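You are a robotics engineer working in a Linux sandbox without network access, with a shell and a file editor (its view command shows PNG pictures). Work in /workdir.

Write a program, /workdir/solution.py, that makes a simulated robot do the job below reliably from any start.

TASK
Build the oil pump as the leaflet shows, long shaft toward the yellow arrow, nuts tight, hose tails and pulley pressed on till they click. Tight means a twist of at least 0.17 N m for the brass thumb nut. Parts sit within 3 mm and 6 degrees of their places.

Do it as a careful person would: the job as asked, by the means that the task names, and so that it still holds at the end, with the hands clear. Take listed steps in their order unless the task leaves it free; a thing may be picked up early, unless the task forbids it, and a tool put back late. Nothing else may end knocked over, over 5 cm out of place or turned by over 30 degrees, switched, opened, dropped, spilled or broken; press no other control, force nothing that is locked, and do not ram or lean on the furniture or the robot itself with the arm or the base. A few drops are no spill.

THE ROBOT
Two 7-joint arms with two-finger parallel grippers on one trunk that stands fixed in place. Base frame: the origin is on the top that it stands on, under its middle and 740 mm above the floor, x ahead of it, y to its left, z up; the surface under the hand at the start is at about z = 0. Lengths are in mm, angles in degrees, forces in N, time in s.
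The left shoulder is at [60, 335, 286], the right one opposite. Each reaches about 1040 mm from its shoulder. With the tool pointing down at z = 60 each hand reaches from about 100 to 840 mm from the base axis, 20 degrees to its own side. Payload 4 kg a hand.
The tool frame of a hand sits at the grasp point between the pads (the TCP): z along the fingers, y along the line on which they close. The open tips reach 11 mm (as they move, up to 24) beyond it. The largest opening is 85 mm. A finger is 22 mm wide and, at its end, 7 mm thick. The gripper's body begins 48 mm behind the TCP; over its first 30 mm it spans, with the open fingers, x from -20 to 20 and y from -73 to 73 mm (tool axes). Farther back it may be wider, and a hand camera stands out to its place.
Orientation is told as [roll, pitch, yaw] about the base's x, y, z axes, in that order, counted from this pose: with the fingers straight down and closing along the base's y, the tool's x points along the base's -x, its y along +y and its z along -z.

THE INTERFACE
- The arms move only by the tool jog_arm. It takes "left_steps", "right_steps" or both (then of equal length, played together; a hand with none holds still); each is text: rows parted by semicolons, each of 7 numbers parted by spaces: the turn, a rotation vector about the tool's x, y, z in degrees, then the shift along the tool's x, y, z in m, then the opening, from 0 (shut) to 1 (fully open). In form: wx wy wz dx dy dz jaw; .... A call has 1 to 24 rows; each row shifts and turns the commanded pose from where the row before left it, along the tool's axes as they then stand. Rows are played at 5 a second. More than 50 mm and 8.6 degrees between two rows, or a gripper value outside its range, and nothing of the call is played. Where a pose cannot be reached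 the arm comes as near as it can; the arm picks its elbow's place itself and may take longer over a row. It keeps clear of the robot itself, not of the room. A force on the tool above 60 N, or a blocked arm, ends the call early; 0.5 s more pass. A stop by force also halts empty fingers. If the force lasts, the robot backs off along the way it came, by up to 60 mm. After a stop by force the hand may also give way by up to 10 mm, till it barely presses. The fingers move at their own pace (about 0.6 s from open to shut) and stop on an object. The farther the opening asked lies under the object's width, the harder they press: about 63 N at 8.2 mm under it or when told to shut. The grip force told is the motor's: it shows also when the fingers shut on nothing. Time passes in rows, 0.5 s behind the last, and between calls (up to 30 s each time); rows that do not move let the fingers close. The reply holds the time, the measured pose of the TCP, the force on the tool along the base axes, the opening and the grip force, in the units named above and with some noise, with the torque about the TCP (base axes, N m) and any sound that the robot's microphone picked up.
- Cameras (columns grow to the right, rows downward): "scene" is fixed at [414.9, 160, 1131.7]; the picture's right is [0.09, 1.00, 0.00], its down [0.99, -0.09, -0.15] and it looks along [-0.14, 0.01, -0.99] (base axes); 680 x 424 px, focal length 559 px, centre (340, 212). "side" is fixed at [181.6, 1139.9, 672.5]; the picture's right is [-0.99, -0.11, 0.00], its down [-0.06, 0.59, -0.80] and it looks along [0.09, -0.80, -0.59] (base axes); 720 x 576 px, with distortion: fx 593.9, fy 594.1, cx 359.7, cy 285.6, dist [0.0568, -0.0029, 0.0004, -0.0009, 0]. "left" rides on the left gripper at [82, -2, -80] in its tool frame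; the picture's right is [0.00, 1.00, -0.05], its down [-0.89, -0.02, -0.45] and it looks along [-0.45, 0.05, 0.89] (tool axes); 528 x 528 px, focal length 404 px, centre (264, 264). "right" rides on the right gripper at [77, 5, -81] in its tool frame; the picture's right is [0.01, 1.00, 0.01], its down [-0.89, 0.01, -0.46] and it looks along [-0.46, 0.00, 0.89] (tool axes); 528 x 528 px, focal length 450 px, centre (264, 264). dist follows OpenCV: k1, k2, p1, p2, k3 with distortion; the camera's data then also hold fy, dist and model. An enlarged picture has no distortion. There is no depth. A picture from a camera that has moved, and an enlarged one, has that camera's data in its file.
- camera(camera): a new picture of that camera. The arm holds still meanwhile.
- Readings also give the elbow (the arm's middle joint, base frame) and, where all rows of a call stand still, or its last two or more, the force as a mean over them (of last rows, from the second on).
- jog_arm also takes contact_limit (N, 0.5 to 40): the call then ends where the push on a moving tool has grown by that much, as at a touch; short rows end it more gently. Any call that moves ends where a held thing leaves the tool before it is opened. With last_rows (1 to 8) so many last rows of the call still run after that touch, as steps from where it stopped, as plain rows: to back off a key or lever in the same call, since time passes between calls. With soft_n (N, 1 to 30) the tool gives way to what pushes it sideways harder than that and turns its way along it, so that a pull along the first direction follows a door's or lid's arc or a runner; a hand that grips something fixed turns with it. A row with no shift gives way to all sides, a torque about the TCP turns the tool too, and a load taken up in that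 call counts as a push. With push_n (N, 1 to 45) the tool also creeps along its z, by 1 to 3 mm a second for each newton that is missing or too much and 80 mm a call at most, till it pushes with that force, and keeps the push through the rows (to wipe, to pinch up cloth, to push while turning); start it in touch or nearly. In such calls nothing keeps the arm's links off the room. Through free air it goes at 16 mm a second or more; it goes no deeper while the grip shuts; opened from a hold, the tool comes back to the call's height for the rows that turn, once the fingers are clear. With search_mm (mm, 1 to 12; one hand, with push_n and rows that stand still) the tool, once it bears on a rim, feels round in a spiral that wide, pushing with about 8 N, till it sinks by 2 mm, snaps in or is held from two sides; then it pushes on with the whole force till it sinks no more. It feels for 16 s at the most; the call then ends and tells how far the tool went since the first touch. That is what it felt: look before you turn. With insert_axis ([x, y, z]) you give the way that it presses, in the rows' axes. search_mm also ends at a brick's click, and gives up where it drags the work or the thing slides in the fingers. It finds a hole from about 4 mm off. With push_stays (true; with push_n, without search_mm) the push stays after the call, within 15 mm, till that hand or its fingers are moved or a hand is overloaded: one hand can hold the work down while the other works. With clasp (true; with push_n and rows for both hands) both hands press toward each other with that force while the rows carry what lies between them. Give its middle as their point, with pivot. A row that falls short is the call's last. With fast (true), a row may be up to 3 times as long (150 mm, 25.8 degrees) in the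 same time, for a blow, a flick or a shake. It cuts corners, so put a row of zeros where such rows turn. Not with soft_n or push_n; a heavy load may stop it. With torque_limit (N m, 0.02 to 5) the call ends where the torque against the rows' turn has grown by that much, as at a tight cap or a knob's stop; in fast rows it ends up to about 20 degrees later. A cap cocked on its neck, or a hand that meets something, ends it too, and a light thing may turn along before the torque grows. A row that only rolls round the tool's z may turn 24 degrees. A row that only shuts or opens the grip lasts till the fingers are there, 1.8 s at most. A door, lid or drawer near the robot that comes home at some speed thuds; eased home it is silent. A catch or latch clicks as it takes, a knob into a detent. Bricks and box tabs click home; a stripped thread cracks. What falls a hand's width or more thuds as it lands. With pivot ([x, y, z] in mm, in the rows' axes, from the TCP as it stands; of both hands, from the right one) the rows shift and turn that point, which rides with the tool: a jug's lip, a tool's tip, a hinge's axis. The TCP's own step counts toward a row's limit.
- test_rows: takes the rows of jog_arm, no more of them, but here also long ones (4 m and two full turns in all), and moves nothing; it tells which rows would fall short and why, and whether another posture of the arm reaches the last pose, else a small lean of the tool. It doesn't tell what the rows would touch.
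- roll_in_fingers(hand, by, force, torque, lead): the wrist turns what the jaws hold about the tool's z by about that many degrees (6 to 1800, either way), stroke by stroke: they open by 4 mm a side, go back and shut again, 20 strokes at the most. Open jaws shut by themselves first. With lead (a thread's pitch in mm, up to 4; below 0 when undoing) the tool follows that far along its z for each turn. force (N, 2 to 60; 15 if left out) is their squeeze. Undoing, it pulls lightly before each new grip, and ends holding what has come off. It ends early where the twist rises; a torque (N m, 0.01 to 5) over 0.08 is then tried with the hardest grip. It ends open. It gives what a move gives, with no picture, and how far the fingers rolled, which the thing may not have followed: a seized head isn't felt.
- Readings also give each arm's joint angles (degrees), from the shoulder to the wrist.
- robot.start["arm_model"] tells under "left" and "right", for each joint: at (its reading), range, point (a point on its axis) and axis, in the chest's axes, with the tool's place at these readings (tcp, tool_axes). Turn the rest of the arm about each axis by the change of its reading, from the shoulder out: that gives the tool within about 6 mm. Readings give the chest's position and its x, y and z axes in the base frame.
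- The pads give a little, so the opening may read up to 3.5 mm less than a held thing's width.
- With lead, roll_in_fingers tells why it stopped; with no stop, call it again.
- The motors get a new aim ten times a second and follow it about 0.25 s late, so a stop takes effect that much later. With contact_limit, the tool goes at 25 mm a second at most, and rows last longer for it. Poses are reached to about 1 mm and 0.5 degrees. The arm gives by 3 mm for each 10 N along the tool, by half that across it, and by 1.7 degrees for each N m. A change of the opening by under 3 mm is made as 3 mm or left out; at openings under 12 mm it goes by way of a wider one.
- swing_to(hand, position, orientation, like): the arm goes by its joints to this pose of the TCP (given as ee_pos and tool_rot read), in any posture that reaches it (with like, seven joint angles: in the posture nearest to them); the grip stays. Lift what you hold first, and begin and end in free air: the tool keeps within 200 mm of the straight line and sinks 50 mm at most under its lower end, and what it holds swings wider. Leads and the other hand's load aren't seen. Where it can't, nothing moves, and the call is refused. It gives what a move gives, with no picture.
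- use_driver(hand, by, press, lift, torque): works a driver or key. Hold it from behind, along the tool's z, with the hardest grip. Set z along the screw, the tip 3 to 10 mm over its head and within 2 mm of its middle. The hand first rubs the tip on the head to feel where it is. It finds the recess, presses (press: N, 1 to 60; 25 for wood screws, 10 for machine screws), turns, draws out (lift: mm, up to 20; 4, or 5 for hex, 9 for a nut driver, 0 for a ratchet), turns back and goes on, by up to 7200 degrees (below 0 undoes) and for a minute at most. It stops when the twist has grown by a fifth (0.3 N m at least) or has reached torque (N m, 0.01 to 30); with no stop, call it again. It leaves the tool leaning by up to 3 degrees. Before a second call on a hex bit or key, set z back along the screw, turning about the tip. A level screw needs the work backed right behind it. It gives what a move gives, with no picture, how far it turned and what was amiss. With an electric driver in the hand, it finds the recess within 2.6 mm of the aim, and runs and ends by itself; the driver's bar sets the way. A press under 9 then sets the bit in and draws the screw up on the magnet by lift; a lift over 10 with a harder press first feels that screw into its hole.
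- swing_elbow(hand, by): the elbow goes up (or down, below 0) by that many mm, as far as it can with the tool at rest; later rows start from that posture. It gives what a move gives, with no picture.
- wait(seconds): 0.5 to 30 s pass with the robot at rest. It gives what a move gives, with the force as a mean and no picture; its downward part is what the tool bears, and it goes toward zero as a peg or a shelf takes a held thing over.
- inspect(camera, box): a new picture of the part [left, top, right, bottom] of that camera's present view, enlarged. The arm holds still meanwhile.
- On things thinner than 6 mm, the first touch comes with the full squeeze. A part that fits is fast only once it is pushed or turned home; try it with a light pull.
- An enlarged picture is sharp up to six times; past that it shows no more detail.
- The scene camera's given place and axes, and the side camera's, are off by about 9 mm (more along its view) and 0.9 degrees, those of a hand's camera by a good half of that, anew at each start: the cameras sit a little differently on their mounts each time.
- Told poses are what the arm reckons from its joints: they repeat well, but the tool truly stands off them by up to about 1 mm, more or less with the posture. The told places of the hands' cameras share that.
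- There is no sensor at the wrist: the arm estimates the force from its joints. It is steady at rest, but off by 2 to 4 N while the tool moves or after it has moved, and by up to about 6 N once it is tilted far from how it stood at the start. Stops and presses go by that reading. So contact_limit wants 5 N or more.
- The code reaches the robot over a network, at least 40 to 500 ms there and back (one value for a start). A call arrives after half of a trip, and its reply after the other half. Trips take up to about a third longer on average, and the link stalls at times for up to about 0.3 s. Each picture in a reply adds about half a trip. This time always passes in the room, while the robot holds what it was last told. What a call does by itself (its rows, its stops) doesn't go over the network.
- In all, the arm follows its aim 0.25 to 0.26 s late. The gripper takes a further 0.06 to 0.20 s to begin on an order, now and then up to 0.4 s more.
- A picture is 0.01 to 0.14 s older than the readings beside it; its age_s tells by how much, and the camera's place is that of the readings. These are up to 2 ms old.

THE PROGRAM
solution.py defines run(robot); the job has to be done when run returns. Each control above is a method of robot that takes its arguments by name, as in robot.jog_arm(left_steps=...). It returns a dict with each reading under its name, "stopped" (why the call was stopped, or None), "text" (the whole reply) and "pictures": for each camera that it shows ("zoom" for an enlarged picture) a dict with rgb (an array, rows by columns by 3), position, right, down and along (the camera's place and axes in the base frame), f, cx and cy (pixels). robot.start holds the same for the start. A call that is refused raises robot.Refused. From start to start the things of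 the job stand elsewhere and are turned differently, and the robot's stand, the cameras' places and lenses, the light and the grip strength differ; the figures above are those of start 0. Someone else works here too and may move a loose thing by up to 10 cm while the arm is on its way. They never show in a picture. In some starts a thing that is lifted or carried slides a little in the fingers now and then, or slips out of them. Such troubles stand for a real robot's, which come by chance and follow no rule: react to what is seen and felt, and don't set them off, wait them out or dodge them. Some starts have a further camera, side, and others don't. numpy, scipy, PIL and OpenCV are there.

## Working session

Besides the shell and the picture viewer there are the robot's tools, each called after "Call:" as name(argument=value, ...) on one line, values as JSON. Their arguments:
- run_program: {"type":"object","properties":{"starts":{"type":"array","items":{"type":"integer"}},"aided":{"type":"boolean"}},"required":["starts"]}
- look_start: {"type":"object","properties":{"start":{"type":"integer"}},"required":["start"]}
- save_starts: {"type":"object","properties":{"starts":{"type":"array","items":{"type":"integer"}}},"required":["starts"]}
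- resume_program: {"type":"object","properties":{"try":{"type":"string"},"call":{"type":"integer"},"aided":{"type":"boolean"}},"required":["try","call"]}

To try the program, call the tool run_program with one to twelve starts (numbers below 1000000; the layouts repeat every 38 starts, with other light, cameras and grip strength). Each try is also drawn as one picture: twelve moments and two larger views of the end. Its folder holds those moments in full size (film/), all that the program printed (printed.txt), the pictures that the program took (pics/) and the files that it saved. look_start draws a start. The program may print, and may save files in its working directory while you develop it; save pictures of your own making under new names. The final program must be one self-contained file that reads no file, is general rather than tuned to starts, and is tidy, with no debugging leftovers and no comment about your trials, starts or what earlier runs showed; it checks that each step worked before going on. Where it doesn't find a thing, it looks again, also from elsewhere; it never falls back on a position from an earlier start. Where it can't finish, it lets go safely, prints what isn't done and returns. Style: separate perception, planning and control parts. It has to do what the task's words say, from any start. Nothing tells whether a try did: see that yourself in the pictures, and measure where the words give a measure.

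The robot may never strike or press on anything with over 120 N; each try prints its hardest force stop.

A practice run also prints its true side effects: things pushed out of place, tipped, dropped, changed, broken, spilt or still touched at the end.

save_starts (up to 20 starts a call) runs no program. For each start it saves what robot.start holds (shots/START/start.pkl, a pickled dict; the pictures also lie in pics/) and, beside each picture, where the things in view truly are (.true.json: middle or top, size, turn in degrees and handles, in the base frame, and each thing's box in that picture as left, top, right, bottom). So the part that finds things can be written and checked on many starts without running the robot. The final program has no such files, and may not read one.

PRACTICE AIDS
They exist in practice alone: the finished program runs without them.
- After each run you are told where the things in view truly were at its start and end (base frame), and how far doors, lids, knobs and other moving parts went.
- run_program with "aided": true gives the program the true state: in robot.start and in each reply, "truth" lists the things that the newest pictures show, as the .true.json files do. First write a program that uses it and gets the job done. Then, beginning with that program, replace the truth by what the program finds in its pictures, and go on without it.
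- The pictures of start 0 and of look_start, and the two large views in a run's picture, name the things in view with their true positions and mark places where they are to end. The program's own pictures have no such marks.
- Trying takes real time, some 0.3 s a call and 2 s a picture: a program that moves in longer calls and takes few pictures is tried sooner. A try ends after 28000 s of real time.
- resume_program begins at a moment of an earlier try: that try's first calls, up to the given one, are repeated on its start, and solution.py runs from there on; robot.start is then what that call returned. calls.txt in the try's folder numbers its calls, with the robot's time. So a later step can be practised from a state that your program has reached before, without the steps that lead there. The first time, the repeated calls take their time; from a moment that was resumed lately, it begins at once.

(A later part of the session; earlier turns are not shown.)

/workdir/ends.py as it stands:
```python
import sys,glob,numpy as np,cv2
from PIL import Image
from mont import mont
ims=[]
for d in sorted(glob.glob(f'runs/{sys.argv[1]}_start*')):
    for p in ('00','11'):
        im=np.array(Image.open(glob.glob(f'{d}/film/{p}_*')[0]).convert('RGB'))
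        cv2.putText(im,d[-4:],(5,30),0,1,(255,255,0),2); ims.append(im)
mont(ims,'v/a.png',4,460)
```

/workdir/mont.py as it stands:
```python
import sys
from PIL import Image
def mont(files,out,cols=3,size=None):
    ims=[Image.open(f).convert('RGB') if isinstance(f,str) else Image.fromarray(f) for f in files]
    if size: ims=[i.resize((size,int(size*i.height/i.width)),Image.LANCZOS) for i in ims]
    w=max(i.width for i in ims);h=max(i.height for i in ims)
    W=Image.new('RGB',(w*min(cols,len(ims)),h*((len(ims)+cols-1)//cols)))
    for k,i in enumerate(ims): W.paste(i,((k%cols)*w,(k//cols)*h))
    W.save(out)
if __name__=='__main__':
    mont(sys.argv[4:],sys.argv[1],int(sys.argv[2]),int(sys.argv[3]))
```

View /workdir/v/a.png

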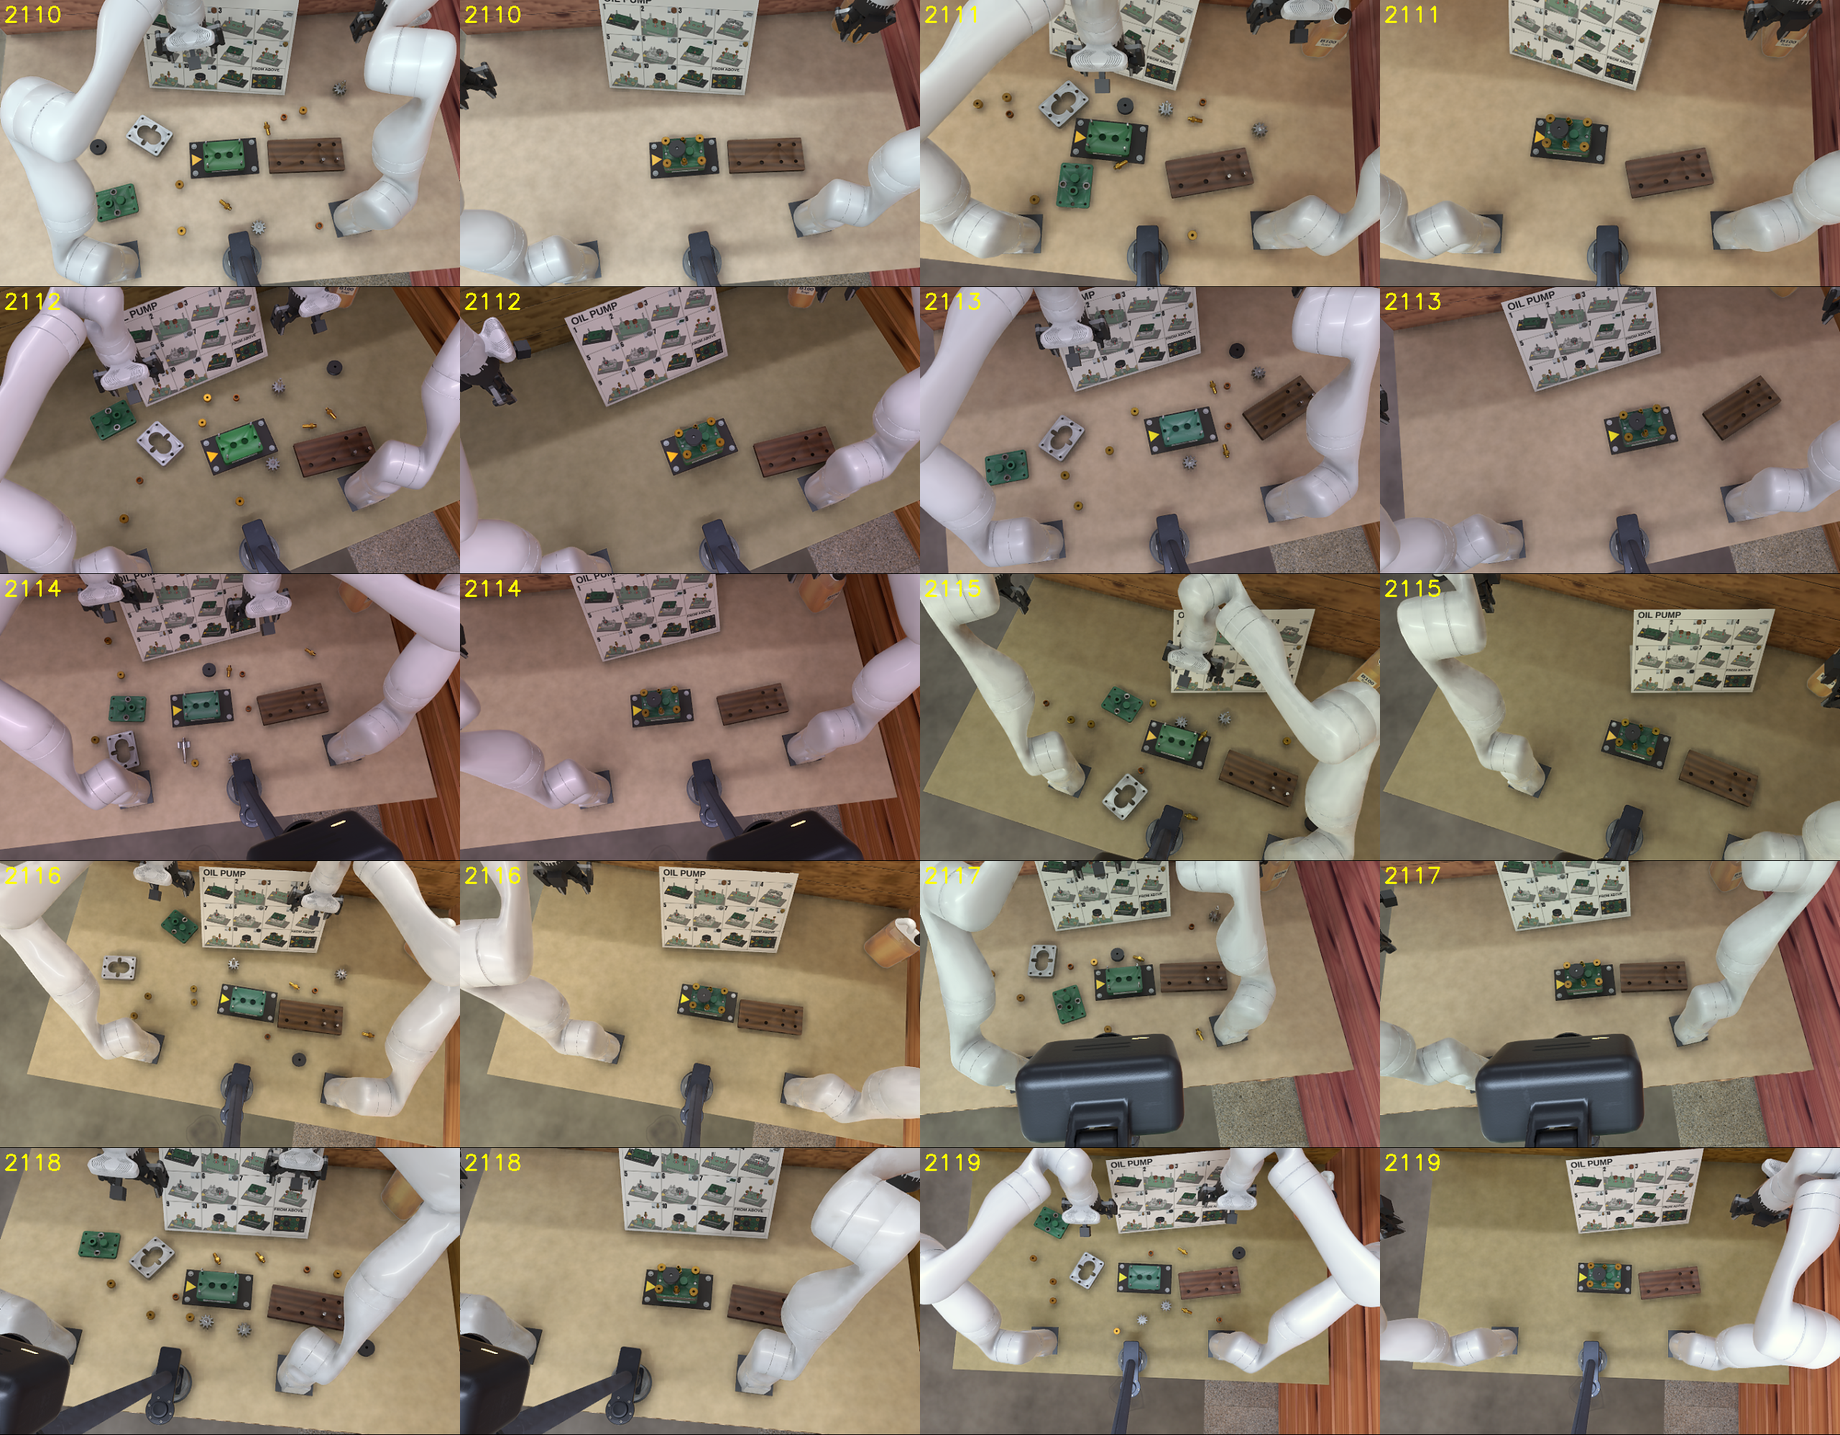

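```bash
cd /workdir && cmp solution.py final_b.py && echo same && ls runs | tail -3
```

```text
same
041_start2117
041_start2118
041_start2119
```

Call:
run_program(starts=[2120,2121,2122,2123,2124,2125,2126,2127,2128])

```text
start 2120: the program ran to its end; ended at 1424 s after 673 calls; force stops 0; side effects: none; picture: runs/042_start2120/film.png
truly, at the start (base frame, mm): gear case middle [63.0, 154.0, 1.0], turned 56.0 degrees; pump cover middle [378.0, 227.0, 4.0], turned -72.0 degrees; long shaft gear middle [238.0, 20.0, 33.0], turned 84.0 degrees; short shaft gear middle [209.0, -105.0, 13.0], turned 21.0 degrees; bronze bush middle [349.0, 345.0, -2.0], turned 39.0 degrees; dowel pin middle [328.0, -290.0, 17.0], turned 14.0 degrees; bronze bush middle [449.0, 342.0, -2.0], turned 152.0 degrees; dowel pin middle [322.0, -333.0, 17.0], turned 67.0 degrees; hose tail middle [444.0, 65.0, -1.0], turned 101.0 degrees; hose tail middle [456.0, -260.0, -1.0], turned -69.0 degrees; brass thumb nut middle [201.0, 396.0, 1.0], turned 163.0 degrees; brass thumb nut middle [594.0, -304.0, 1.0], turned 112.0 degrees; brass thumb nut middle [255.0, 175.0, 1.0], turned -13.0 degrees; brass thumb nut middle [225.0, 69.0, 1.0], turned -165.0 degrees; belt pulley middle [424.0, -56.0, -1.0], turned -84.0 degrees; oil pump leaflet middle [593.0, -42.0, 119.0], turned -92.0 degrees
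truly, at the end (base frame, mm): gear case middle [303.0, 13.0, 34.0], turned 91.0 degrees; pump cover middle [303.0, 12.0, 56.0], turned -88.0 degrees; long shaft gear middle [303.0, 30.0, 53.0], turned -35.0 degrees; short shaft gear middle [304.0, -5.0, 34.0], turned -16.0 degrees; bronze bush middle [304.0, -5.0, 17.0], turned -35.0 degrees; dowel pin middle [302.0, 63.0, 31.0], turned -30.0 degrees; bronze bush middle [303.0, 30.0, 17.0], turned 62.0 degrees; dowel pin middle [305.0, -38.0, 31.0], turned 99.0 degrees; hose tail middle [334.0, 13.0, 66.0], turned -59.0 degrees; hose tail middle [272.0, 11.0, 66.0], turned -43.0 degrees; brass thumb nut middle [335.0, 62.0, 64.0], turned -104.0 degrees; brass thumb nut middle [272.0, -37.0, 64.0], turned -164.0 degrees; brass thumb nut middle [337.0, -35.0, 64.0], turned 149.0 degrees; brass thumb nut middle [269.0, 60.0, 64.0], turned 80.0 degrees; belt pulley middle [303.0, 30.0, 91.0], turned 37.0 degrees; jerrycan cap middle [645.0, -554.0, 181.0], turned -14.0 degrees
The oil pump is built.

start 2121: the program ran to its end; ended at 1778 s after 754 calls; force stops 0; side effects: none; picture: runs/042_start2121/film.png
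truly, at the start (base frame, mm): gear case middle [287.0, 96.0, 6.0], turned -157.0 degrees; pump cover middle [399.0, -41.0, 8.0], turned 9.0 degrees; long shaft gear middle [71.0, -434.0, 36.0], turned -87.0 degrees; short shaft gear middle [333.0, -274.0, 18.0], turned -180.0 degrees; bronze bush middle [392.0, -203.0, 3.0], turned 21.0 degrees; dowel pin middle [229.0, -513.0, 21.0], turned -26.0 degrees; bronze bush middle [250.0, 252.0, 3.0], turned -176.0 degrees; dowel pin middle [221.0, -554.0, 21.0], turned -84.0 degrees; hose tail middle [377.0, -554.0, 4.0], turned -82.0 degrees; hose tail middle [416.0, -281.0, 4.0], turned 11.0 degrees; brass thumb nut middle [129.0, 64.0, 6.0], turned 85.0 degrees; brass thumb nut middle [364.0, -498.0, 6.0], turned -125.0 degrees; brass thumb nut middle [89.0, -108.0, 6.0], turned 128.0 degrees; brass thumb nut middle [384.0, -332.0, 6.0], turned -91.0 degrees; belt pulley middle [396.0, -407.0, 4.0], turned -118.0 degrees; oil pump leaflet middle [579.0, -270.0, 125.0], turned -98.0 degrees
truly, at the end (base frame, mm): gear case middle [275.0, -221.0, 37.0], turned -95.0 degrees; pump cover middle [275.0, -221.0, 59.0], turned -95.0 degrees; long shaft gear middle [276.0, -204.0, 56.0], turned 13.0 degrees; short shaft gear middle [273.0, -238.0, 37.0], turned 139.0 degrees; bronze bush middle [276.0, -204.0, 21.0], turned 41.0 degrees; dowel pin middle [279.0, -173.0, 34.0], turned 59.0 degrees; bronze bush middle [273.0, -238.0, 21.0], turned -118.0 degrees; dowel pin middle [270.0, -269.0, 34.0], turned -89.0 degrees; hose tail middle [245.0, -219.0, 68.0], turned 114.0 degrees; hose tail middle [304.0, -224.0, 68.0], turned 65.0 degrees; brass thumb nut middle [239.0, -265.0, 66.0], turned -58.0 degrees;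 brass thumb nut middle [247.0, -172.0, 66.0], turned 20.0 degrees; brass thumb nut middle [310.0, -178.0, 66.0], turned -144.0 degrees; brass thumb nut middle [302.0, -270.0, 66.0], turned 179.0 degrees; belt pulley middle [276.0, -204.0, 92.0], turned 40.0 degrees; parts block middle [259.0, -477.0, 5.0], turned -101.0 degrees
Trying again: the brass thumb nut was not gripped.
The oil pump is built.

start 2122: the program ran to its end; ended at 1317 s after 626 calls; force stops 0; side effects: none; picture: runs/042_start2122/film.png
truly, at the start (base frame, mm): gear case middle [309.0, 282.0, 7.0], turned 176.0 degrees; pump cover middle [164.0, 144.0, 10.0], turned -172.0 degrees; long shaft gear middle [321.0, -161.0, 48.0], turned -145.0 degrees; short shaft gear middle [538.0, -416.0, 20.0], turned 50.0 degrees; bronze bush middle [361.0, -469.0, 4.0], turned 70.0 degrees; dowel pin middle [251.0, -375.0, 24.0], turned -18.0 degrees; bronze bush middle [446.0, -95.0, 4.0], turned 70.0 degrees; dowel pin middle [243.0, -418.0, 24.0], turned -10.0 degrees; hose tail middle [159.0, -261.0, 6.0], turned 58.0 degrees; hose tail middle [415.0, -388.0, 6.0], turned -54.0 degrees; brass thumb nut middle [211.0, -16.0, 8.0], turned -93.0 degrees; brass thumb nut middle [248.0, 44.0, 8.0], turned -144.0 degrees; brass thumb nut middle [321.0, 365.0, 8.0], turned -88.0 degrees; brass thumb nut middle [174.0, 280.0, 8.0], turned -53.0 degrees; belt pulley middle [421.0, -178.0, 5.0], turned 101.0 degrees; oil pump leaflet middle [617.0, -106.0, 123.0], turned -97.0 degrees
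truly, at the end (base frame, mm): gear case middle [300.0, -66.0, 41.0], turned -84.0 degrees; pump cover middle [300.0, -66.0, 63.0], turned -84.0 degrees; long shaft gear middle [298.0, -48.0, 60.0], turned -124.0 degrees; short shaft gear middle [301.0, -84.0, 41.0], turned 117.0 degrees; bronze bush middle [298.0, -49.0, 24.0], turned -146.0 degrees; dowel pin middle [305.0, -117.0, 38.0], turned 49.0 degrees; bronze bush middle [301.0, -84.0, 24.0], turned 4.0 degrees; dowel pin middle [295.0, -16.0, 38.0], turned 57.0 degrees; hose tail middle [269.0, -69.0, 73.0], turned -175.0 degrees; hose tail middle [331.0, -63.0, 73.0], turned 66.0 degrees; brass thumb nut middle [262.0, -21.0, 71.0], turned 156.0 degrees; brass thumb nut middle [328.0, -15.0, 71.0], turned 116.0 degrees; brass thumb nut middle [338.0, -112.0, 71.0], turned 135.0 degrees; brass thumb nut middle [272.0, -118.0, 71.0], turned -88.0 degrees; belt pulley middle [298.0, -48.0, 99.0], turned 32.0 degrees; parts block middle [282.0, -336.0, 6.0], turned -101.0 degrees
Trying again: the brass thumb nut was not gripped.
The oil pump is built.

start 2123: the program ran to its end; ended at 1477 s after 673 calls; force stops 0; side effects: none; picture: runs/042_start2123/film.png
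truly, at the start (base frame, mm): gear case middle [254.0, 135.0, 6.0], turned -12.0 degrees; pump cover middle [385.0, 361.0, 9.0], turned 106.0 degrees; long shaft gear middle [126.0, -503.0, 38.0], turned -36.0 degrees; short shaft gear middle [369.0, -62.0, 18.0], turned 84.0 degrees; bronze bush middle [224.0, -330.0, 3.0], turned 40.0 degrees; dowel pin middle [286.0, -361.0, 22.0], turned 103.0 degrees; bronze bush middle [417.0, -349.0, 3.0], turned -22.0 degrees; dowel pin middle [284.0, -404.0, 22.0], turned -7.0 degrees; hose tail middle [490.0, -256.0, 4.0], turned 138.0 degrees; hose tail middle [407.0, -158.0, 4.0], turned 34.0 degrees; brass thumb nut middle [310.0, 205.0, 6.0], turned -25.0 degrees; brass thumb nut middle [152.0, 260.0, 6.0], turned -143.0 degrees; brass thumb nut middle [473.0, 54.0, 6.0], turned -50.0 degrees; brass thumb nut middle [160.0, 52.0, 6.0], turned 48.0 degrees; belt pulley middle [90.0, -153.0, 4.0], turned -153.0 degrees; parts block middle [311.0, -319.0, 5.0], turned -93.0 degrees
truly, at the end (base frame, mm): gear case middle [307.0, -89.0, 38.0], turned 93.0 degrees; pump cover middle [306.0, -89.0, 61.0], turned -87.0 degrees; long shaft gear middle [305.0, -71.0, 58.0], turned 72.0 degrees; short shaft gear middle [307.0, -106.0, 38.0], turned 23.0 degrees; bronze bush middle [307.0, -106.0, 22.0], turned -26.0 degrees; dowel pin middle [304.0, -39.0, 36.0], turned 151.0 degrees; bronze bush middle [305.0, -72.0, 22.0], turned 88.0 degrees; dowel pin middle [309.0, -138.0, 35.0], turned 27.0 degrees; hose tail middle [276.0, -90.0, 70.0], turned -164.0 degrees; hose tail middle [337.0, -87.0, 70.0], turned -57.0 degrees; brass thumb nut middle [272.0, -43.0, 68.0], turned -64.0 degrees; brass thumb nut middle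 [277.0, -138.0, 68.0], turned -119.0 degrees; brass thumb nut middle [336.0, -40.0, 68.0], turned 138.0 degrees; brass thumb nut middle [341.0, -135.0, 68.0], turned 6.0 degrees; belt pulley middle [305.0, -71.0, 95.0], turned 144.0 degrees; jerrycan cap middle [649.0, -688.0, 186.0], turned -89.0 degrees
Trying again: the bronze bush slipped out of the fingers.
Trying again: the brass thumb nut was not gripped.
The oil pump is built.

start 2124: the program ran to its end; ended at 1753 s after 724 calls; force stops 0; side effects: none; picture: runs/042_start2124/film.png
truly, at the start (base frame, mm): gear case middle [458.0, -162.0, 1.0], turned -116.0 degrees; pump cover middle [282.0, -233.0, 4.0], turned 22.0 degrees; long shaft gear middle [427.0, 112.0, 34.0], turned 165.0 degrees; short shaft gear middle [928.0, -184.0, 14.0], turned 72.0 degrees; bronze bush middle [830.0, 115.0, -2.0], turned 145.0 degrees; dowel pin middle [817.0, -30.0, 18.0], turned 4.0 degrees; bronze bush middle [697.0, 150.0, -2.0], turned -3.0 degrees; dowel pin middle [862.0, -27.0, 18.0], turned 4.0 degrees; hose tail middle [522.0, 134.0, 0.0], turned 1.0 degrees; hose tail middle [658.0, -180.0, 0.0], turned 84.0 degrees; brass thumb nut middle [484.0, 53.0, 2.0], turned -75.0 degrees; brass thumb nut middle [285.0, 191.0, 2.0], turned 38.0 degrees; brass thumb nut middle [281.0, 137.0, 2.0], turned 113.0 degrees; brass thumb nut middle [129.0, -131.0, 2.0], turned -48.0 degrees; belt pulley middle [628.0, 149.0, -1.0], turned -120.0 degrees; oil pump leaflet middle [536.0, 313.0, 126.0], turned 2.0 degrees
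truly, at the end (base frame, mm): gear case middle [520.0, -10.0, 35.0], turned -175.0 degrees; pump cover middle [520.0, -10.0, 58.0], turned 4.0 degrees; long shaft gear middle [503.0, -11.0, 55.0], turned 73.0 degrees; short shaft gear middle [538.0, -8.0, 35.0], turned 170.0 degrees; bronze bush middle [538.0, -8.0, 18.0], turned 133.0 degrees; dowel pin middle [469.0, -14.0, 32.0], turned 84.0 degrees; bronze bush middle [503.0, -11.0, 18.0], turned 123.0 degrees; dowel pin middle [572.0, -6.0, 32.0], turned 8.0 degrees; hose tail middle [518.0, 22.0, 69.0], turned -175.0 degrees; hose tail middle [523.0, -42.0, 69.0], turned -152.0 degrees; brass thumb nut middle [468.0, 20.0, 66.0], turned -63.0 degrees; brass thumb nut middle [573.0, -40.0, 66.0], turned -140.0 degrees; brass thumb nut middle [473.0, -47.0, 66.0], turned 174.0 degrees; brass thumb nut middle [567.0, 28.0, 66.0], turned 96.0 degrees; belt pulley middle [503.0, -11.0, 94.0], turned -70.0 degrees; oil pump leaflet middle [536.0, 313.0, 126.0], turned 2.0 degrees
Trying again: the long shaft gear slipped out of the fingers.
Trying again: no pump cover was within reach.
Trying again: the brass thumb nut was not where it had been.
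The oil pump is built.

start 2125: the program ran to its end; ended at 1535 s after 688 calls; force stops 0; side effects: none; picture: runs/042_start2125/film.png
truly, at the start (base frame, mm): gear case middle [351.0, 594.0, 4.0], turned 82.0 degrees; pump cover middle [460.0, 332.0, 7.0], turned -87.0 degrees; long shaft gear middle [160.0, 28.0, 37.0], turned -125.0 degrees; short shaft gear middle [387.0, -84.0, 17.0], turned -85.0 degrees; bronze bush middle [454.0, 111.0, 1.0], turned 89.0 degrees; dowel pin middle [204.0, -195.0, 21.0], turned -129.0 degrees; bronze bush middle [207.0, 104.0, 1.0], turned 30.0 degrees; dowel pin middle [195.0, -238.0, 21.0], turned 22.0 degrees; hose tail middle [433.0, 30.0, 3.0], turned -34.0 degrees; hose tail middle [65.0, -232.0, 3.0], turned 34.0 degrees; brass thumb nut middle [180.0, -332.0, 5.0], turned 97.0 degrees; brass thumb nut middle [83.0, 209.0, 5.0], turned -127.0 degrees; brass thumb nut middle [330.0, 322.0, 5.0], turned -148.0 degrees; brass thumb nut middle [305.0, 249.0, 5.0], turned 138.0 degrees; belt pulley middle [493.0, -147.0, 2.0], turned -5.0 degrees; oil pump leaflet middle [637.0, 155.0, 137.0], turned -97.0 degrees
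truly, at the end (base frame, mm): gear case middle [320.0, 76.0, 38.0], turned -97.0 degrees; pump cover middle [320.0, 76.0, 61.0], turned -96.0 degrees; long shaft gear middle [322.0, 94.0, 58.0], turned -71.0 degrees; short shaft gear middle [318.0, 58.0, 38.0], turned -31.0 degrees; bronze bush middle [318.0, 58.0, 21.0], turned -7.0 degrees; dowel pin middle [326.0, 128.0, 35.0], turned -135.0 degrees; bronze bush middle [322.0, 94.0, 21.0], turned 68.0 degrees; dowel pin middle [314.0, 25.0, 35.0], turned 16.0 degrees; hose tail middle [352.0, 73.0, 72.0], turned 69.0 degrees; hose tail middle [288.0, 80.0, 72.0], turned -31.0 degrees; brass thumb nut middle [281.0, 31.0, 69.0], turned -49.0 degrees; brass thumb nut middle [359.0, 122.0, 69.0], turned 152.0 degrees; brass thumb nut middle [348.0, 23.0, 69.0], turned -145.0 degrees; brass thumb nut middle [292.0, 130.0, 69.0], turned -106.0 degrees; belt pulley middle [322.0, 94.0, 97.0], turned 63.0 degrees; small jerrycan middle [565.0, -531.0, 104.0], turned -23.0 degrees
The oil pump is built.

start 2126: the program ran to its end; ended at 1644 s after 711 calls; force stops 0; side effects: none; picture: runs/042_start2126/film.png
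truly, at the start (base frame, mm): gear case middle [95.0, 178.0, 7.0], turned -56.0 degrees; pump cover middle [447.0, 249.0, 10.0], turned -57.0 degrees; long shaft gear middle [289.0, 97.0, 46.0], turned -20.0 degrees; short shaft gear middle [374.0, -402.0, 19.0], turned -95.0 degrees; bronze bush middle [364.0, -218.0, 4.0], turned -109.0 degrees; dowel pin middle [240.0, -278.0, 23.0], turned -19.0 degrees; bronze bush middle [338.0, -158.0, 4.0], turned -167.0 degrees; dowel pin middle [238.0, -321.0, 23.0], turned -132.0 degrees; hose tail middle [440.0, -51.0, 5.0], turned 26.0 degrees; hose tail middle [140.0, -337.0, 5.0], turned 37.0 degrees; brass thumb nut middle [183.0, -263.0, 7.0], turned 21.0 degrees; brass thumb nut middle [358.0, 473.0, 7.0], turned -66.0 degrees; brass thumb nut middle [446.0, 116.0, 7.0], turned -10.0 degrees; brass thumb nut middle [223.0, 147.0, 7.0], turned -50.0 degrees; belt pulley middle [376.0, 128.0, 5.0], turned -31.0 degrees; jerrycan cap middle [568.0, -619.0, 187.0], turned -33.0 degrees
truly, at the end (base frame, mm): gear case middle [296.0, 14.0, 39.0], turned -91.0 degrees; pump cover middle [296.0, 14.0, 62.0], turned -92.0 degrees; long shaft gear middle [296.0, 31.0, 59.0], turned -97.0 degrees; short shaft gear middle [295.0, -4.0, 39.0], turned -176.0 degrees; bronze bush middle [296.0, 31.0, 23.0], turned -179.0 degrees; dowel pin middle [297.0, 63.0, 36.0], turned 10.0 degrees; bronze bush middle [295.0, -4.0, 23.0], turned 134.0 degrees; dowel pin middle [294.0, -36.0, 36.0], turned -89.0 degrees; hose tail middle [265.0, 14.0, 72.0], turned -46.0 degrees; hose tail middle [327.0, 13.0, 72.0], turned -62.0 degrees; brass thumb nut middle [262.0, -33.0, 69.0], turned -84.0 degrees; brass thumb nut middle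 [327.0, -35.0, 69.0], turned 93.0 degrees; brass thumb nut middle [330.0, 61.0, 69.0], turned -176.0 degrees; brass thumb nut middle [264.0, 62.0, 69.0], turned -27.0 degrees; belt pulley middle [296.0, 31.0, 96.0], turned -32.0 degrees; jerrycan cap middle [568.0, -619.0, 187.0], turned -33.0 degrees
Trying again: the short shaft gear was not gripped.
The oil pump is built.

start 2127: the program ran to its end; ended at 1760 s after 789 calls; force stops 0; side effects: none; picture: runs/042_start2127/film.png
truly, at the start (base frame, mm): gear case middle [151.0, 66.0, 8.0], turned -71.0 degrees; pump cover middle [306.0, 206.0, 11.0], turned -137.0 degrees; long shaft gear middle [190.0, -415.0, 39.0], turned 158.0 degrees; short shaft gear middle [405.0, -236.0, 20.0], turned -80.0 degrees; bronze bush middle [359.0, -342.0, 5.0], turned -153.0 degrees; dowel pin middle [225.0, -273.0, 24.0], turned -41.0 degrees; bronze bush middle [356.0, -48.0, 5.0], turned 0.0 degrees; dowel pin middle [222.0, -315.0, 24.0], turned 167.0 degrees; hose tail middle [159.0, -123.0, 6.0], turned -154.0 degrees; hose tail middle [270.0, -94.0, 6.0], turned 124.0 degrees; brass thumb nut middle [403.0, 367.0, 8.0], turned 27.0 degrees; brass thumb nut middle [34.0, 257.0, 8.0], turned 66.0 degrees; brass thumb nut middle [75.0, -245.0, 8.0], turned 61.0 degrees; brass thumb nut middle [239.0, 478.0, 8.0], turned -144.0 degrees; belt pulley middle [267.0, 362.0, 6.0], turned -132.0 degrees; jerrycan cap middle [519.0, -515.0, 189.0], turned -84.0 degrees
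truly, at the end (base frame, mm): gear case middle [268.0, 30.0, 40.0], turned -93.0 degrees; pump cover middle [268.0, 30.0, 62.0], turned -93.0 degrees; long shaft gear middle [269.0, 47.0, 59.0], turned 50.0 degrees; short shaft gear middle [267.0, 13.0, 40.0], turned -38.0 degrees; bronze bush middle [267.0, 13.0, 24.0], turned -1.0 degrees; dowel pin middle [270.0, 78.0, 37.0], turned -14.0 degrees; bronze bush middle [268.0, 47.0, 24.0], turned 71.0 degrees; dowel pin middle [265.0, -19.0, 37.0], turned 104.0 degrees; hose tail middle [238.0, 31.0, 71.0], turned -153.0 degrees; hose tail middle [298.0, 29.0, 71.0], turned -47.0 degrees; brass thumb nut middle [238.0, 78.0, 69.0], turned 61.0 degrees; brass thumb nut middle [302.0, 75.0, 69.0], turned -156.0 degrees; brass thumb nut middle [234.0, -16.0, 69.0], turned -153.0 degrees; brass thumb nut middle [297.0, -19.0, 69.0], turned -162.0 degrees; belt pulley middle [269.0, 47.0, 95.0], turned -15.0 degrees; jerrycan cap middle [519.0, -515.0, 189.0], turned -84.0 degrees
The oil pump is built.

start 2128: the program ran to its end; ended at 1331 s after 642 calls; force stops 1, the hardest at 73 N; side effects: none; picture: runs/042_start2128/film.png
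truly, at the start (base frame, mm): gear case middle [236.0, 511.0, 9.0], turned 77.0 degrees; pump cover middle [427.0, 705.0, 12.0], turned 178.0 degrees; long shaft gear middle [203.0, 253.0, 41.0], turned -104.0 degrees; short shaft gear middle [460.0, 197.0, 22.0], turned 170.0 degrees; bronze bush middle [463.0, 261.0, 6.0], turned 67.0 degrees; dowel pin middle [183.0, -30.0, 25.0], turned -155.0 degrees; bronze bush middle [241.0, -139.0, 6.0], turned 43.0 degrees; dowel pin middle [209.0, -64.0, 25.0], turned 145.0 degrees; hose tail middle [362.0, -103.0, 8.0], turned 176.0 degrees; hose tail middle [418.0, 295.0, 8.0], turned 66.0 degrees; brass thumb nut middle [393.0, 534.0, 10.0], turned 127.0 degrees; brass thumb nut middle [275.0, 712.0, 10.0], turned -44.0 degrees; brass thumb nut middle [345.0, 394.0, 10.0], turned -16.0 degrees; brass thumb nut middle [357.0, 457.0, 10.0], turned -18.0 degrees; belt pulley middle [392.0, 90.0, 7.0], turned -16.0 degrees; oil pump leaflet middle [621.0, 132.0, 129.0], turned -102.0 degrees
truly, at the end (base frame, mm): gear case middle [329.0, 269.0, 42.0], turned 83.0 degrees; pump cover middle [329.0, 268.0, 64.0], turned -97.0 degrees; long shaft gear middle [331.0, 285.0, 61.0], turned -96.0 degrees; short shaft gear middle [327.0, 251.0, 42.0], turned -152.0 degrees; bronze bush middle [331.0, 286.0, 25.0], turned 133.0 degrees; dowel pin middle [323.0, 220.0, 39.0], turned -176.0 degrees; bronze bush middle [327.0, 252.0, 25.0], turned 51.0 degrees; dowel pin middle [335.0, 318.0, 39.0], turned 153.0 degrees; hose tail middle [298.0, 272.0, 74.0], turned -82.0 degrees; hose tail middle [359.0, 264.0, 74.0], turned -111.0 degrees; brass thumb nut middle [302.0, 320.0, 71.0], turned -89.0 degrees; brass thumb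 nut middle [355.0, 218.0, 71.0], turned -84.0 degrees; brass thumb nut middle [291.0, 226.0, 71.0], turned 42.0 degrees; brass thumb nut middle [366.0, 312.0, 71.0], turned 75.0 degrees; belt pulley middle [331.0, 285.0, 98.0], turned 69.0 degrees
Trying again: the hose tail was not gripped.
The oil pump is built.
```

```bash
cd /workdir; python3 ends.py 042; awk 'NF>4' runs/042_start2128/calls.txt | head; tail -3 runs/042_start2128/calls.txt; ls runs/042_start2128/film; ls runs/042_start2128/pics | grep png | tail -32 | tr '\n' ' '
```

```text
640 1326.0 s jog_arm
641 1329.5 s swing_to
642 1330.7 s jog_arm
00_0s.png
01_34s.png
02_75s.png
03_142s.png
04_218s.png
05_308s.png
06_473s.png
07_664s.png
08_868s.png
09_1018s.png
10_1190s.png
11_1331s.png
472_zoom.png 474_zoom.png 528_zoom.png 532_zoom.png 536_zoom.png 539_zoom.png 541_zoom.png 602_zoom.png 604_zoom.png 608_zoom.png 611_zoom.png 613_zoom.png 621_zoom.png 623_zoom.png 627_zoom.png 633_zoom.png 642_zoom.png 652_zoom.png 653_zoom.png 654_zoom.png 655_zoom.png 656_left.png 658_zoom.png 662_zoom.png 665_zoom.png 667_zoom.png 674_zoom.png 676_zoom.png 680_zoom.png 683_zoom.png 685_zoom.png 695_zoom.png 
```

View /workdir/v/a.png

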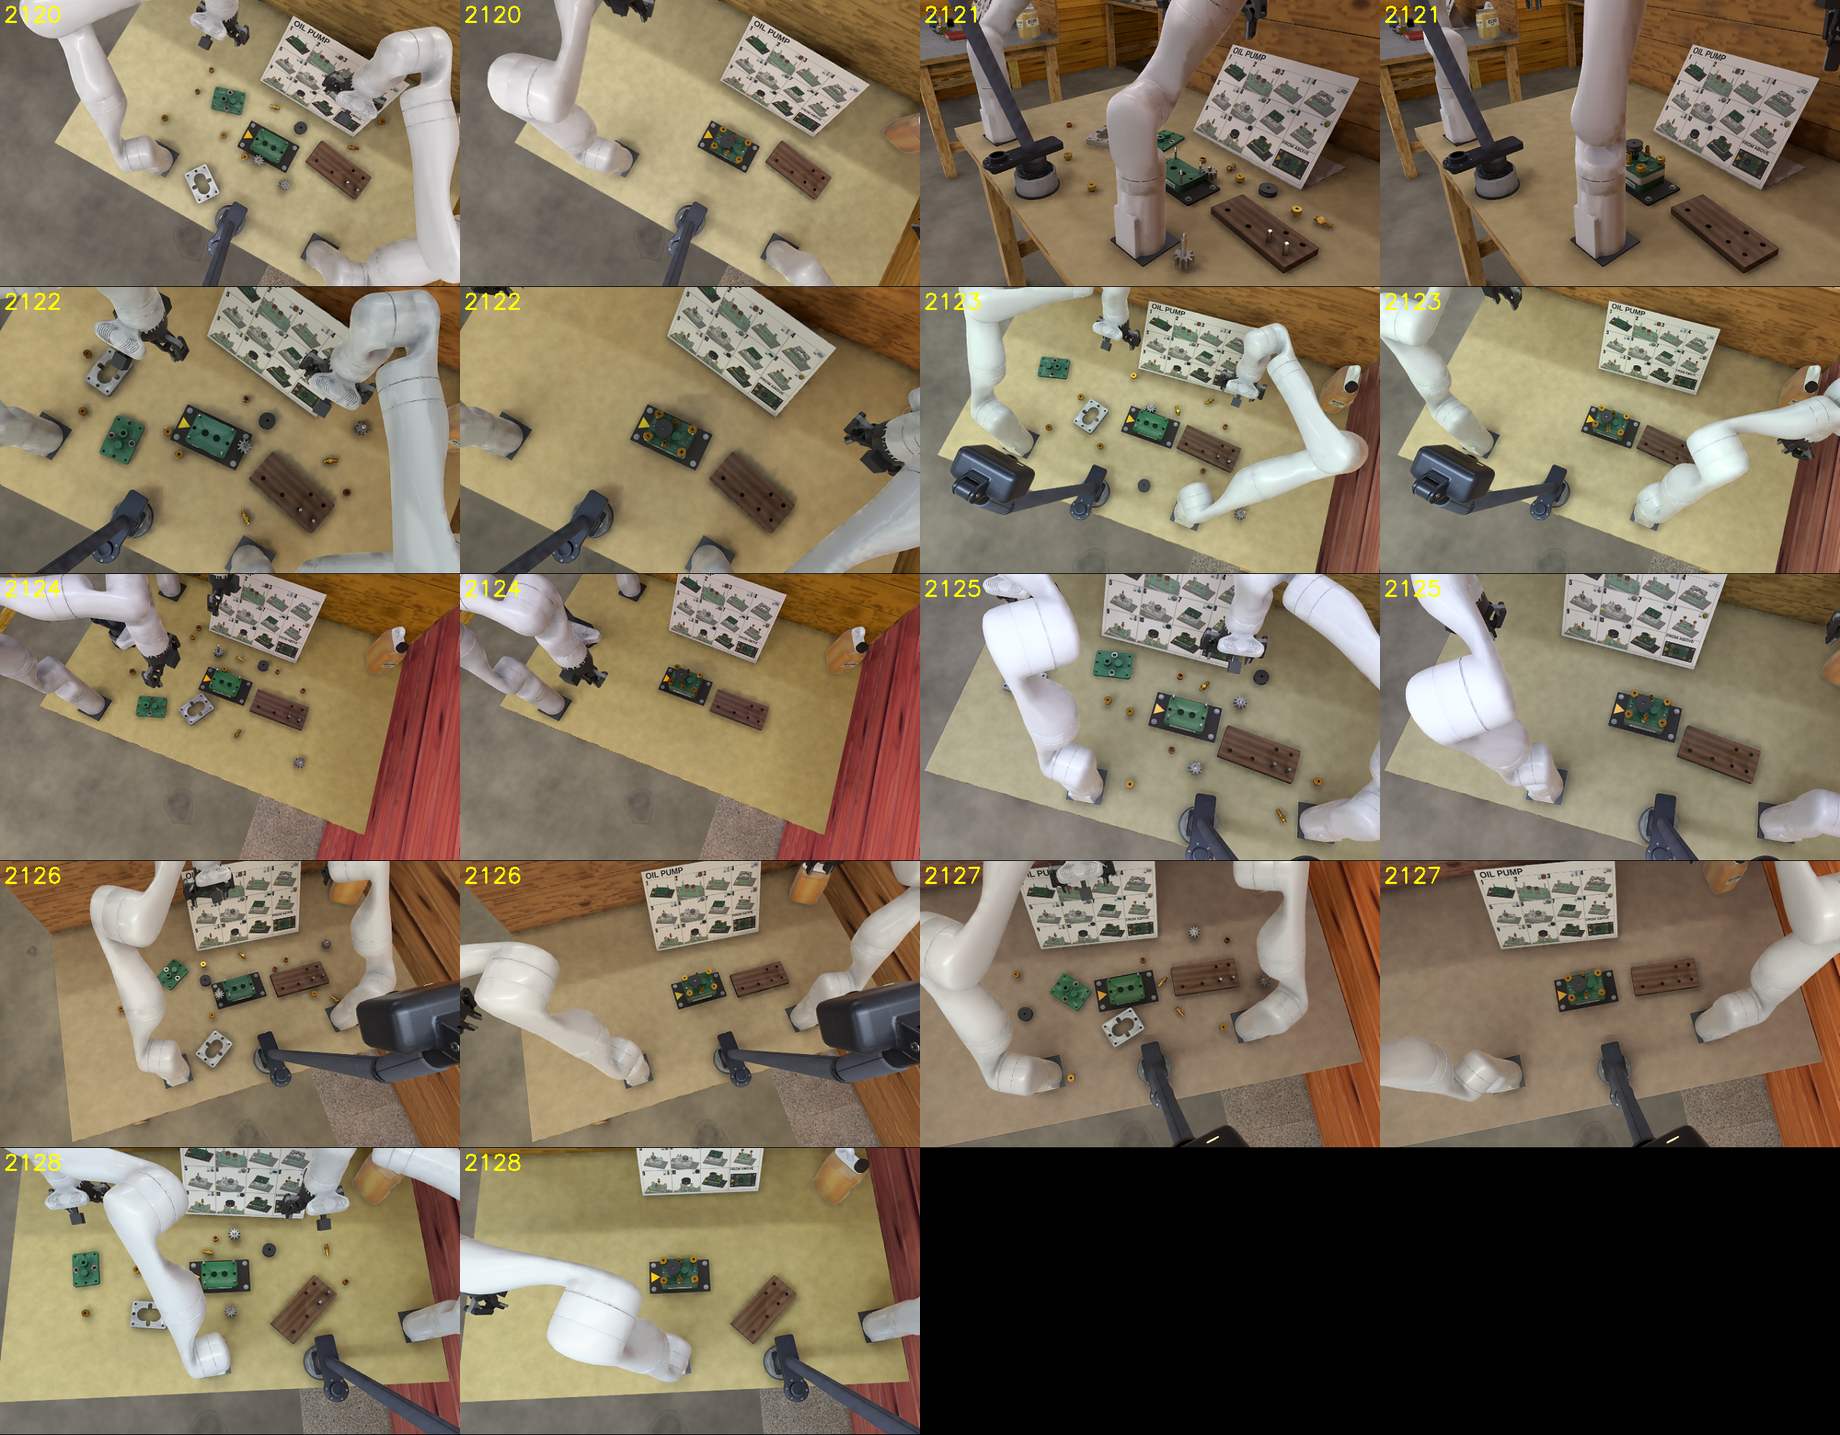

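```bash
cd /workdir && cat src/60_arm.py
```

```text
# ======================================================================================
# Control
# ======================================================================================

class Setback(Exception):
    """A step did not work out and has to be tried anew."""


class Dropped(Setback):
    """The part has left the fingers."""

    def __init__(self, body):
        super().__init__(f"the {PARTS[body.kind].name} slipped out of the fingers")
        self.body = body


@dataclass
class Load:
    """A part in the fingers."""
    body: Body                # in the tool's frame, as the camera sees it
    bias: np.ndarray          # from there to where it truly is
    width: float

    @property
    def pose(self):
        return self.body.pose @ self.bias


class Arm:
    """One arm with its gripper and camera."""

    def __init__(self, robot, hand):
        self.robot, self.hand = robot, hand
        self.kinematics = Kinematics(robot.start, hand)
        self.jaw, self.load = WIDEST, None
        self.clicked = False      # whether the part in work was heard to click
        self._read(robot.start)
        self.aim = self.pose      # the commanded pose, from which the tool hangs as on a spring
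        self.correction = np.eye(4)
        self.lens = View(robot.start["pictures"][hand])
        self.mount = inverse(self.pose) @ self.lens.told
        self.lens.usable = ~self.lens.cover([self.fingers()], 4)
        self.pump_pose = None     # where this arm reckons the pump to be
        self.shunned = []         # tool poses that did not work

    def _read(self, reply):
        rotation = Rotation.from_euler("xyz", reply[f"{self.hand}_tool_rot"], degrees=True).as_matrix()
        self.pose = pose(reply[f"{self.hand}_ee_pos"], rotation @ TOOL_DOWN)
        self.joints = np.array(reply[f"{self.hand}_joint angles"], float)
        self.force = np.array(reply[f"{self.hand}_force"], float)
        self.opening = float(reply[f"{self.hand}_opening"])
        self.stopped = reply["stopped"]
        self.clicked |= any(sound in reply["text"].partition("heard:")[2] for sound in ("snap", "click"))

    def call(self, control, path=(), **arguments):
        """Gives an order that moves the aim along a path, and notices if the part in the fingers gets lost."""
        self._read(getattr(self.robot, control)(**arguments))
        if self.stopped:
            self.aim = nearest_on(path, self.pose) if "line" in self.stopped else self.pose
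            if gap(self.aim, self.pose)[0] > 2 + np.linalg.norm(self.force) / 3:
                self.aim = self.pose
        elif path:
            self.aim = path[-1]
        if self.load and self.opening < self.load.width - 2.5:
            load, self.load = self.load, None
            self.grip(0)
            if self.opening < 3:
                raise Dropped(load.body.at(self.pose @ load.pose))
            self.load = Load(load.body, load.bias, self.opening)

    def play(self, poses, **options):
        """Aims at one tool pose after the other, one to a row.  Tells whether all rows were played."""
        for k in range(0, len(poses), 24):
            path, rows = [self.aim] + poses[k:k + 24], []
            for a, b in itertools.pairwise(path):
                step = inverse(a) @ b
                numbers = (*turn_vector(step[:3, :3]), *step[:3, 3] / 1000, self.jaw / WIDEST)
                rows.append(" ".join(f"{number:.6f}" for number in numbers))
            self.call("jog_arm", path, **{f"{self.hand}_steps": "; ".join(rows)}, **options)
            if self.stopped or max(gap(self.pose, self.aim)) > 15:
                return False
        return True

    def reckon(self):
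        """In free air the tool is at its aim but for a little play; this keeps the two from drifting apart."""
        self.aim = blend(self.aim, self.pose, 0.4 if max(gap(self.aim, self.pose)) < 1.5 else 1.0)

    def move(self, goal, step=ROW_MM):
        self.play(straight(self.aim, goal, step) + [goal])
        self.reckon()

    def approach(self, goal, step, force):
        """Moves toward a pose until a touch of this force.  Tells whether it got there."""
        return self.play(straight(self.aim, goal, step), contact_limit=force) and gap(self.pose, goal)[0] < 2.5

    def rest(self):
        self.call("wait", seconds=0.5)

    def swing(self, goal, posture, splits=2):
        """Goes to a pose joint by joint, in halves if need be; this sets the elbow upright.  Tells whether it could."""
        angles = Rotation.from_matrix(goal[:3, :3] @ TOOL_DOWN).as_euler("xyz", degrees=True)
        try:
            self.call("swing_to", [self.aim, goal], hand=self.hand, position=goal[:3, 3].round(2).tolist(),
                      orientation=angles.round(2).tolist(), like=posture.round(1).tolist())
        except self.robot.Refused:
            self.stopped, between = None, (self.joints + posture) / 2
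            halfway = raised(self.kinematics.forward(between)[0], min(goal[2, 3], self.pose[2, 3]))
            stages = (self.kinematics.within_reach(halfway), between), (goal, posture)
            return splits > 0 and all(self.swing(*stage, splits - 1) for stage in stages)
        return not self.stopped

    def travel(self, route):
        """Follows a route: by rows, or by swings if rows would tip the elbow over.  Tells whether it arrived."""
        goal, height = route.goal, route.height
        path = transit(self.kinematics, self.joints, self.aim, goal, height, route.tuck)
        if not self.kinematics.keeps_elbow_up(self.joints, path):
            height += 40
            if self.pose[2, 3] < height - 5:
                self.play(ascent(self.kinematics, self.pose, height))
            for stage in swing_stages(self.kinematics, self.joints, path, height):
                if not self.swing(*stage):
                    break
            if self.stopped:
                return False
            far = gap(self.pose, self.kinematics.within_reach(raised(goal, height)))[0] > 100
            path = transit(self.kinematics, self.joints, self.aim, goal, height, route.tuck * far)
        arrived = self.play(unhurried(self.kinematics, self.joints, self.aim, path) + [goal])
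        self.reckon()
        if arrived and max(gap(self.aim, goal)) > 2:
            self.move(goal, 12)
        return gap(self.pose, goal)[0] < 5

    def grip(self, opening):
        self.jaw = float(np.clip(opening, 0, WIDEST))
        self.play([self.aim])

    def rise(self, distance):
        self.move(shifted(self.pose, distance * Z), 20)

    def relax(self):
        """Takes all force off the tool."""
        if max(gap(self.aim, self.pose)) > 1:
            self.play(straight(self.aim, self.pose, 8))

    def wiggle(self, centre, radius, swing):
        """Bears down lightly while the tool circles, and swings to and fro about a point."""
        start = shifted(self.aim, Z * (self.pose[2, 3] - self.aim[2, 3]))
        tools = [shifted(spun(start, centre, swing * np.sin(2 * phase)), radius * np.sin(phase) * level(344 * phase))
                 for phase in np.linspace(0, np.pi, 24)]
        self.play([bearing_down(self.kinematics, tool, 3) for tool in tools])
        self.relax()

    def press(self, force, done):
        """Presses straight down ever harder, up to this force, until `done()`; then eases off."""
        self.relax()
        start, idle, trim = self.pose, self.force, np.zeros(3)
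        for _ in range(20):
            push, moved = self.force - idle, (self.pose - start)[:3, 3]
            if done() or push[2] > force or np.linalg.norm(self.force) > 52:
                break
            trim += (0.4 * (push - np.clip(push, -1, 1)) - 0.5 * moved) * (1, 1, 0)
            lead = self.pose[2, 3] - self.aim[2, 3] + min(4.0, 1.2 + (force - push[2]) / 3)
            self.play([bearing_down(self.kinematics, shifted(start, trim + moved * Z), lead)] * 2)
        self.relax()

    def roll(self, angle, step=ROW_DEGREES, **options):
        """Turns the tool about its own axis.  Tells whether it got all the way."""
        angles = np.linspace(0, angle, 1 + int(np.ceil(abs(angle) / step)))[1:]
        return self.play([self.aim @ pose(rotation=turn(Z * part)) for part in angles], **options)

    def fingers(self):
        return gripper(self.pose, self.opening, whole=False)

    def held(self):
        return self.load.body.at(self.pose @ self.load.pose)

    def let_go(self):
        """Opens the fingers, and lifts them clear of the part."""
        top = self.held().skin[:, 2].max()
        self.relax()
        self.load = None
        self.grip(self.opening + 8)
        self.rise(max(45, top + 15 - self.fingers().skin[:, 2].min()))

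    def look(self, point=None, radius=None):
        """A new view from the hand: the whole picture, or enlarged round a point."""
        if point is None:
            return View(self.robot.camera(camera=self.hand)["pictures"][self.hand], self.correction)
        lens = self.lens.seen_from(self.pose @ self.mount @ self.correction)
        size = min(lens.usable.shape)
        half = int(np.clip(radius * lens.pixels_per_mm(point), size / 12, size / 2))
        u, v = np.clip(lens.project(point), half, size - half).astype(int).tolist()
        return self._enlarged([u - half, v - half, u + half, v + half])

    def close_up(self, point, radius):
        """An enlarged view round a point, with the fingers marked as of no use."""
        view = self.look(point, radius)
        view.usable &= ~view.cover([self.fingers()])
        return view

    def look_sharply(self):
        """The whole picture at twice the detail."""
        size = min(self.lens.usable.shape)
        side = size * 6 // 11
        corners = itertools.product((0, size - side), repeat=2)
        tiles = [self._enlarged([u, v, u + side, v + side]) for u, v in corners]
        return stitched(self.look(), tiles)

    def _enlarged(self, box):
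        return View(self.robot.inspect(camera=self.hand, box=box)["pictures"]["zoom"], self.correction)

    def spheres(self):
        return self.kinematics.spheres(self.joints)

    def distrust(self, tool):
        """The cost of a pose near which things have gone wrong."""
        return 40 * sum(d < 20 and a < 35 for d, a in (gap(tool, shunned) for shunned in self.shunned))

    def reluctance(self, tool):
        """The cost of bringing this hand to a pose from where it is."""
        return self.distrust(tool) + abs(self.kinematics.posture(tool) - self.joints).max() / 40
```

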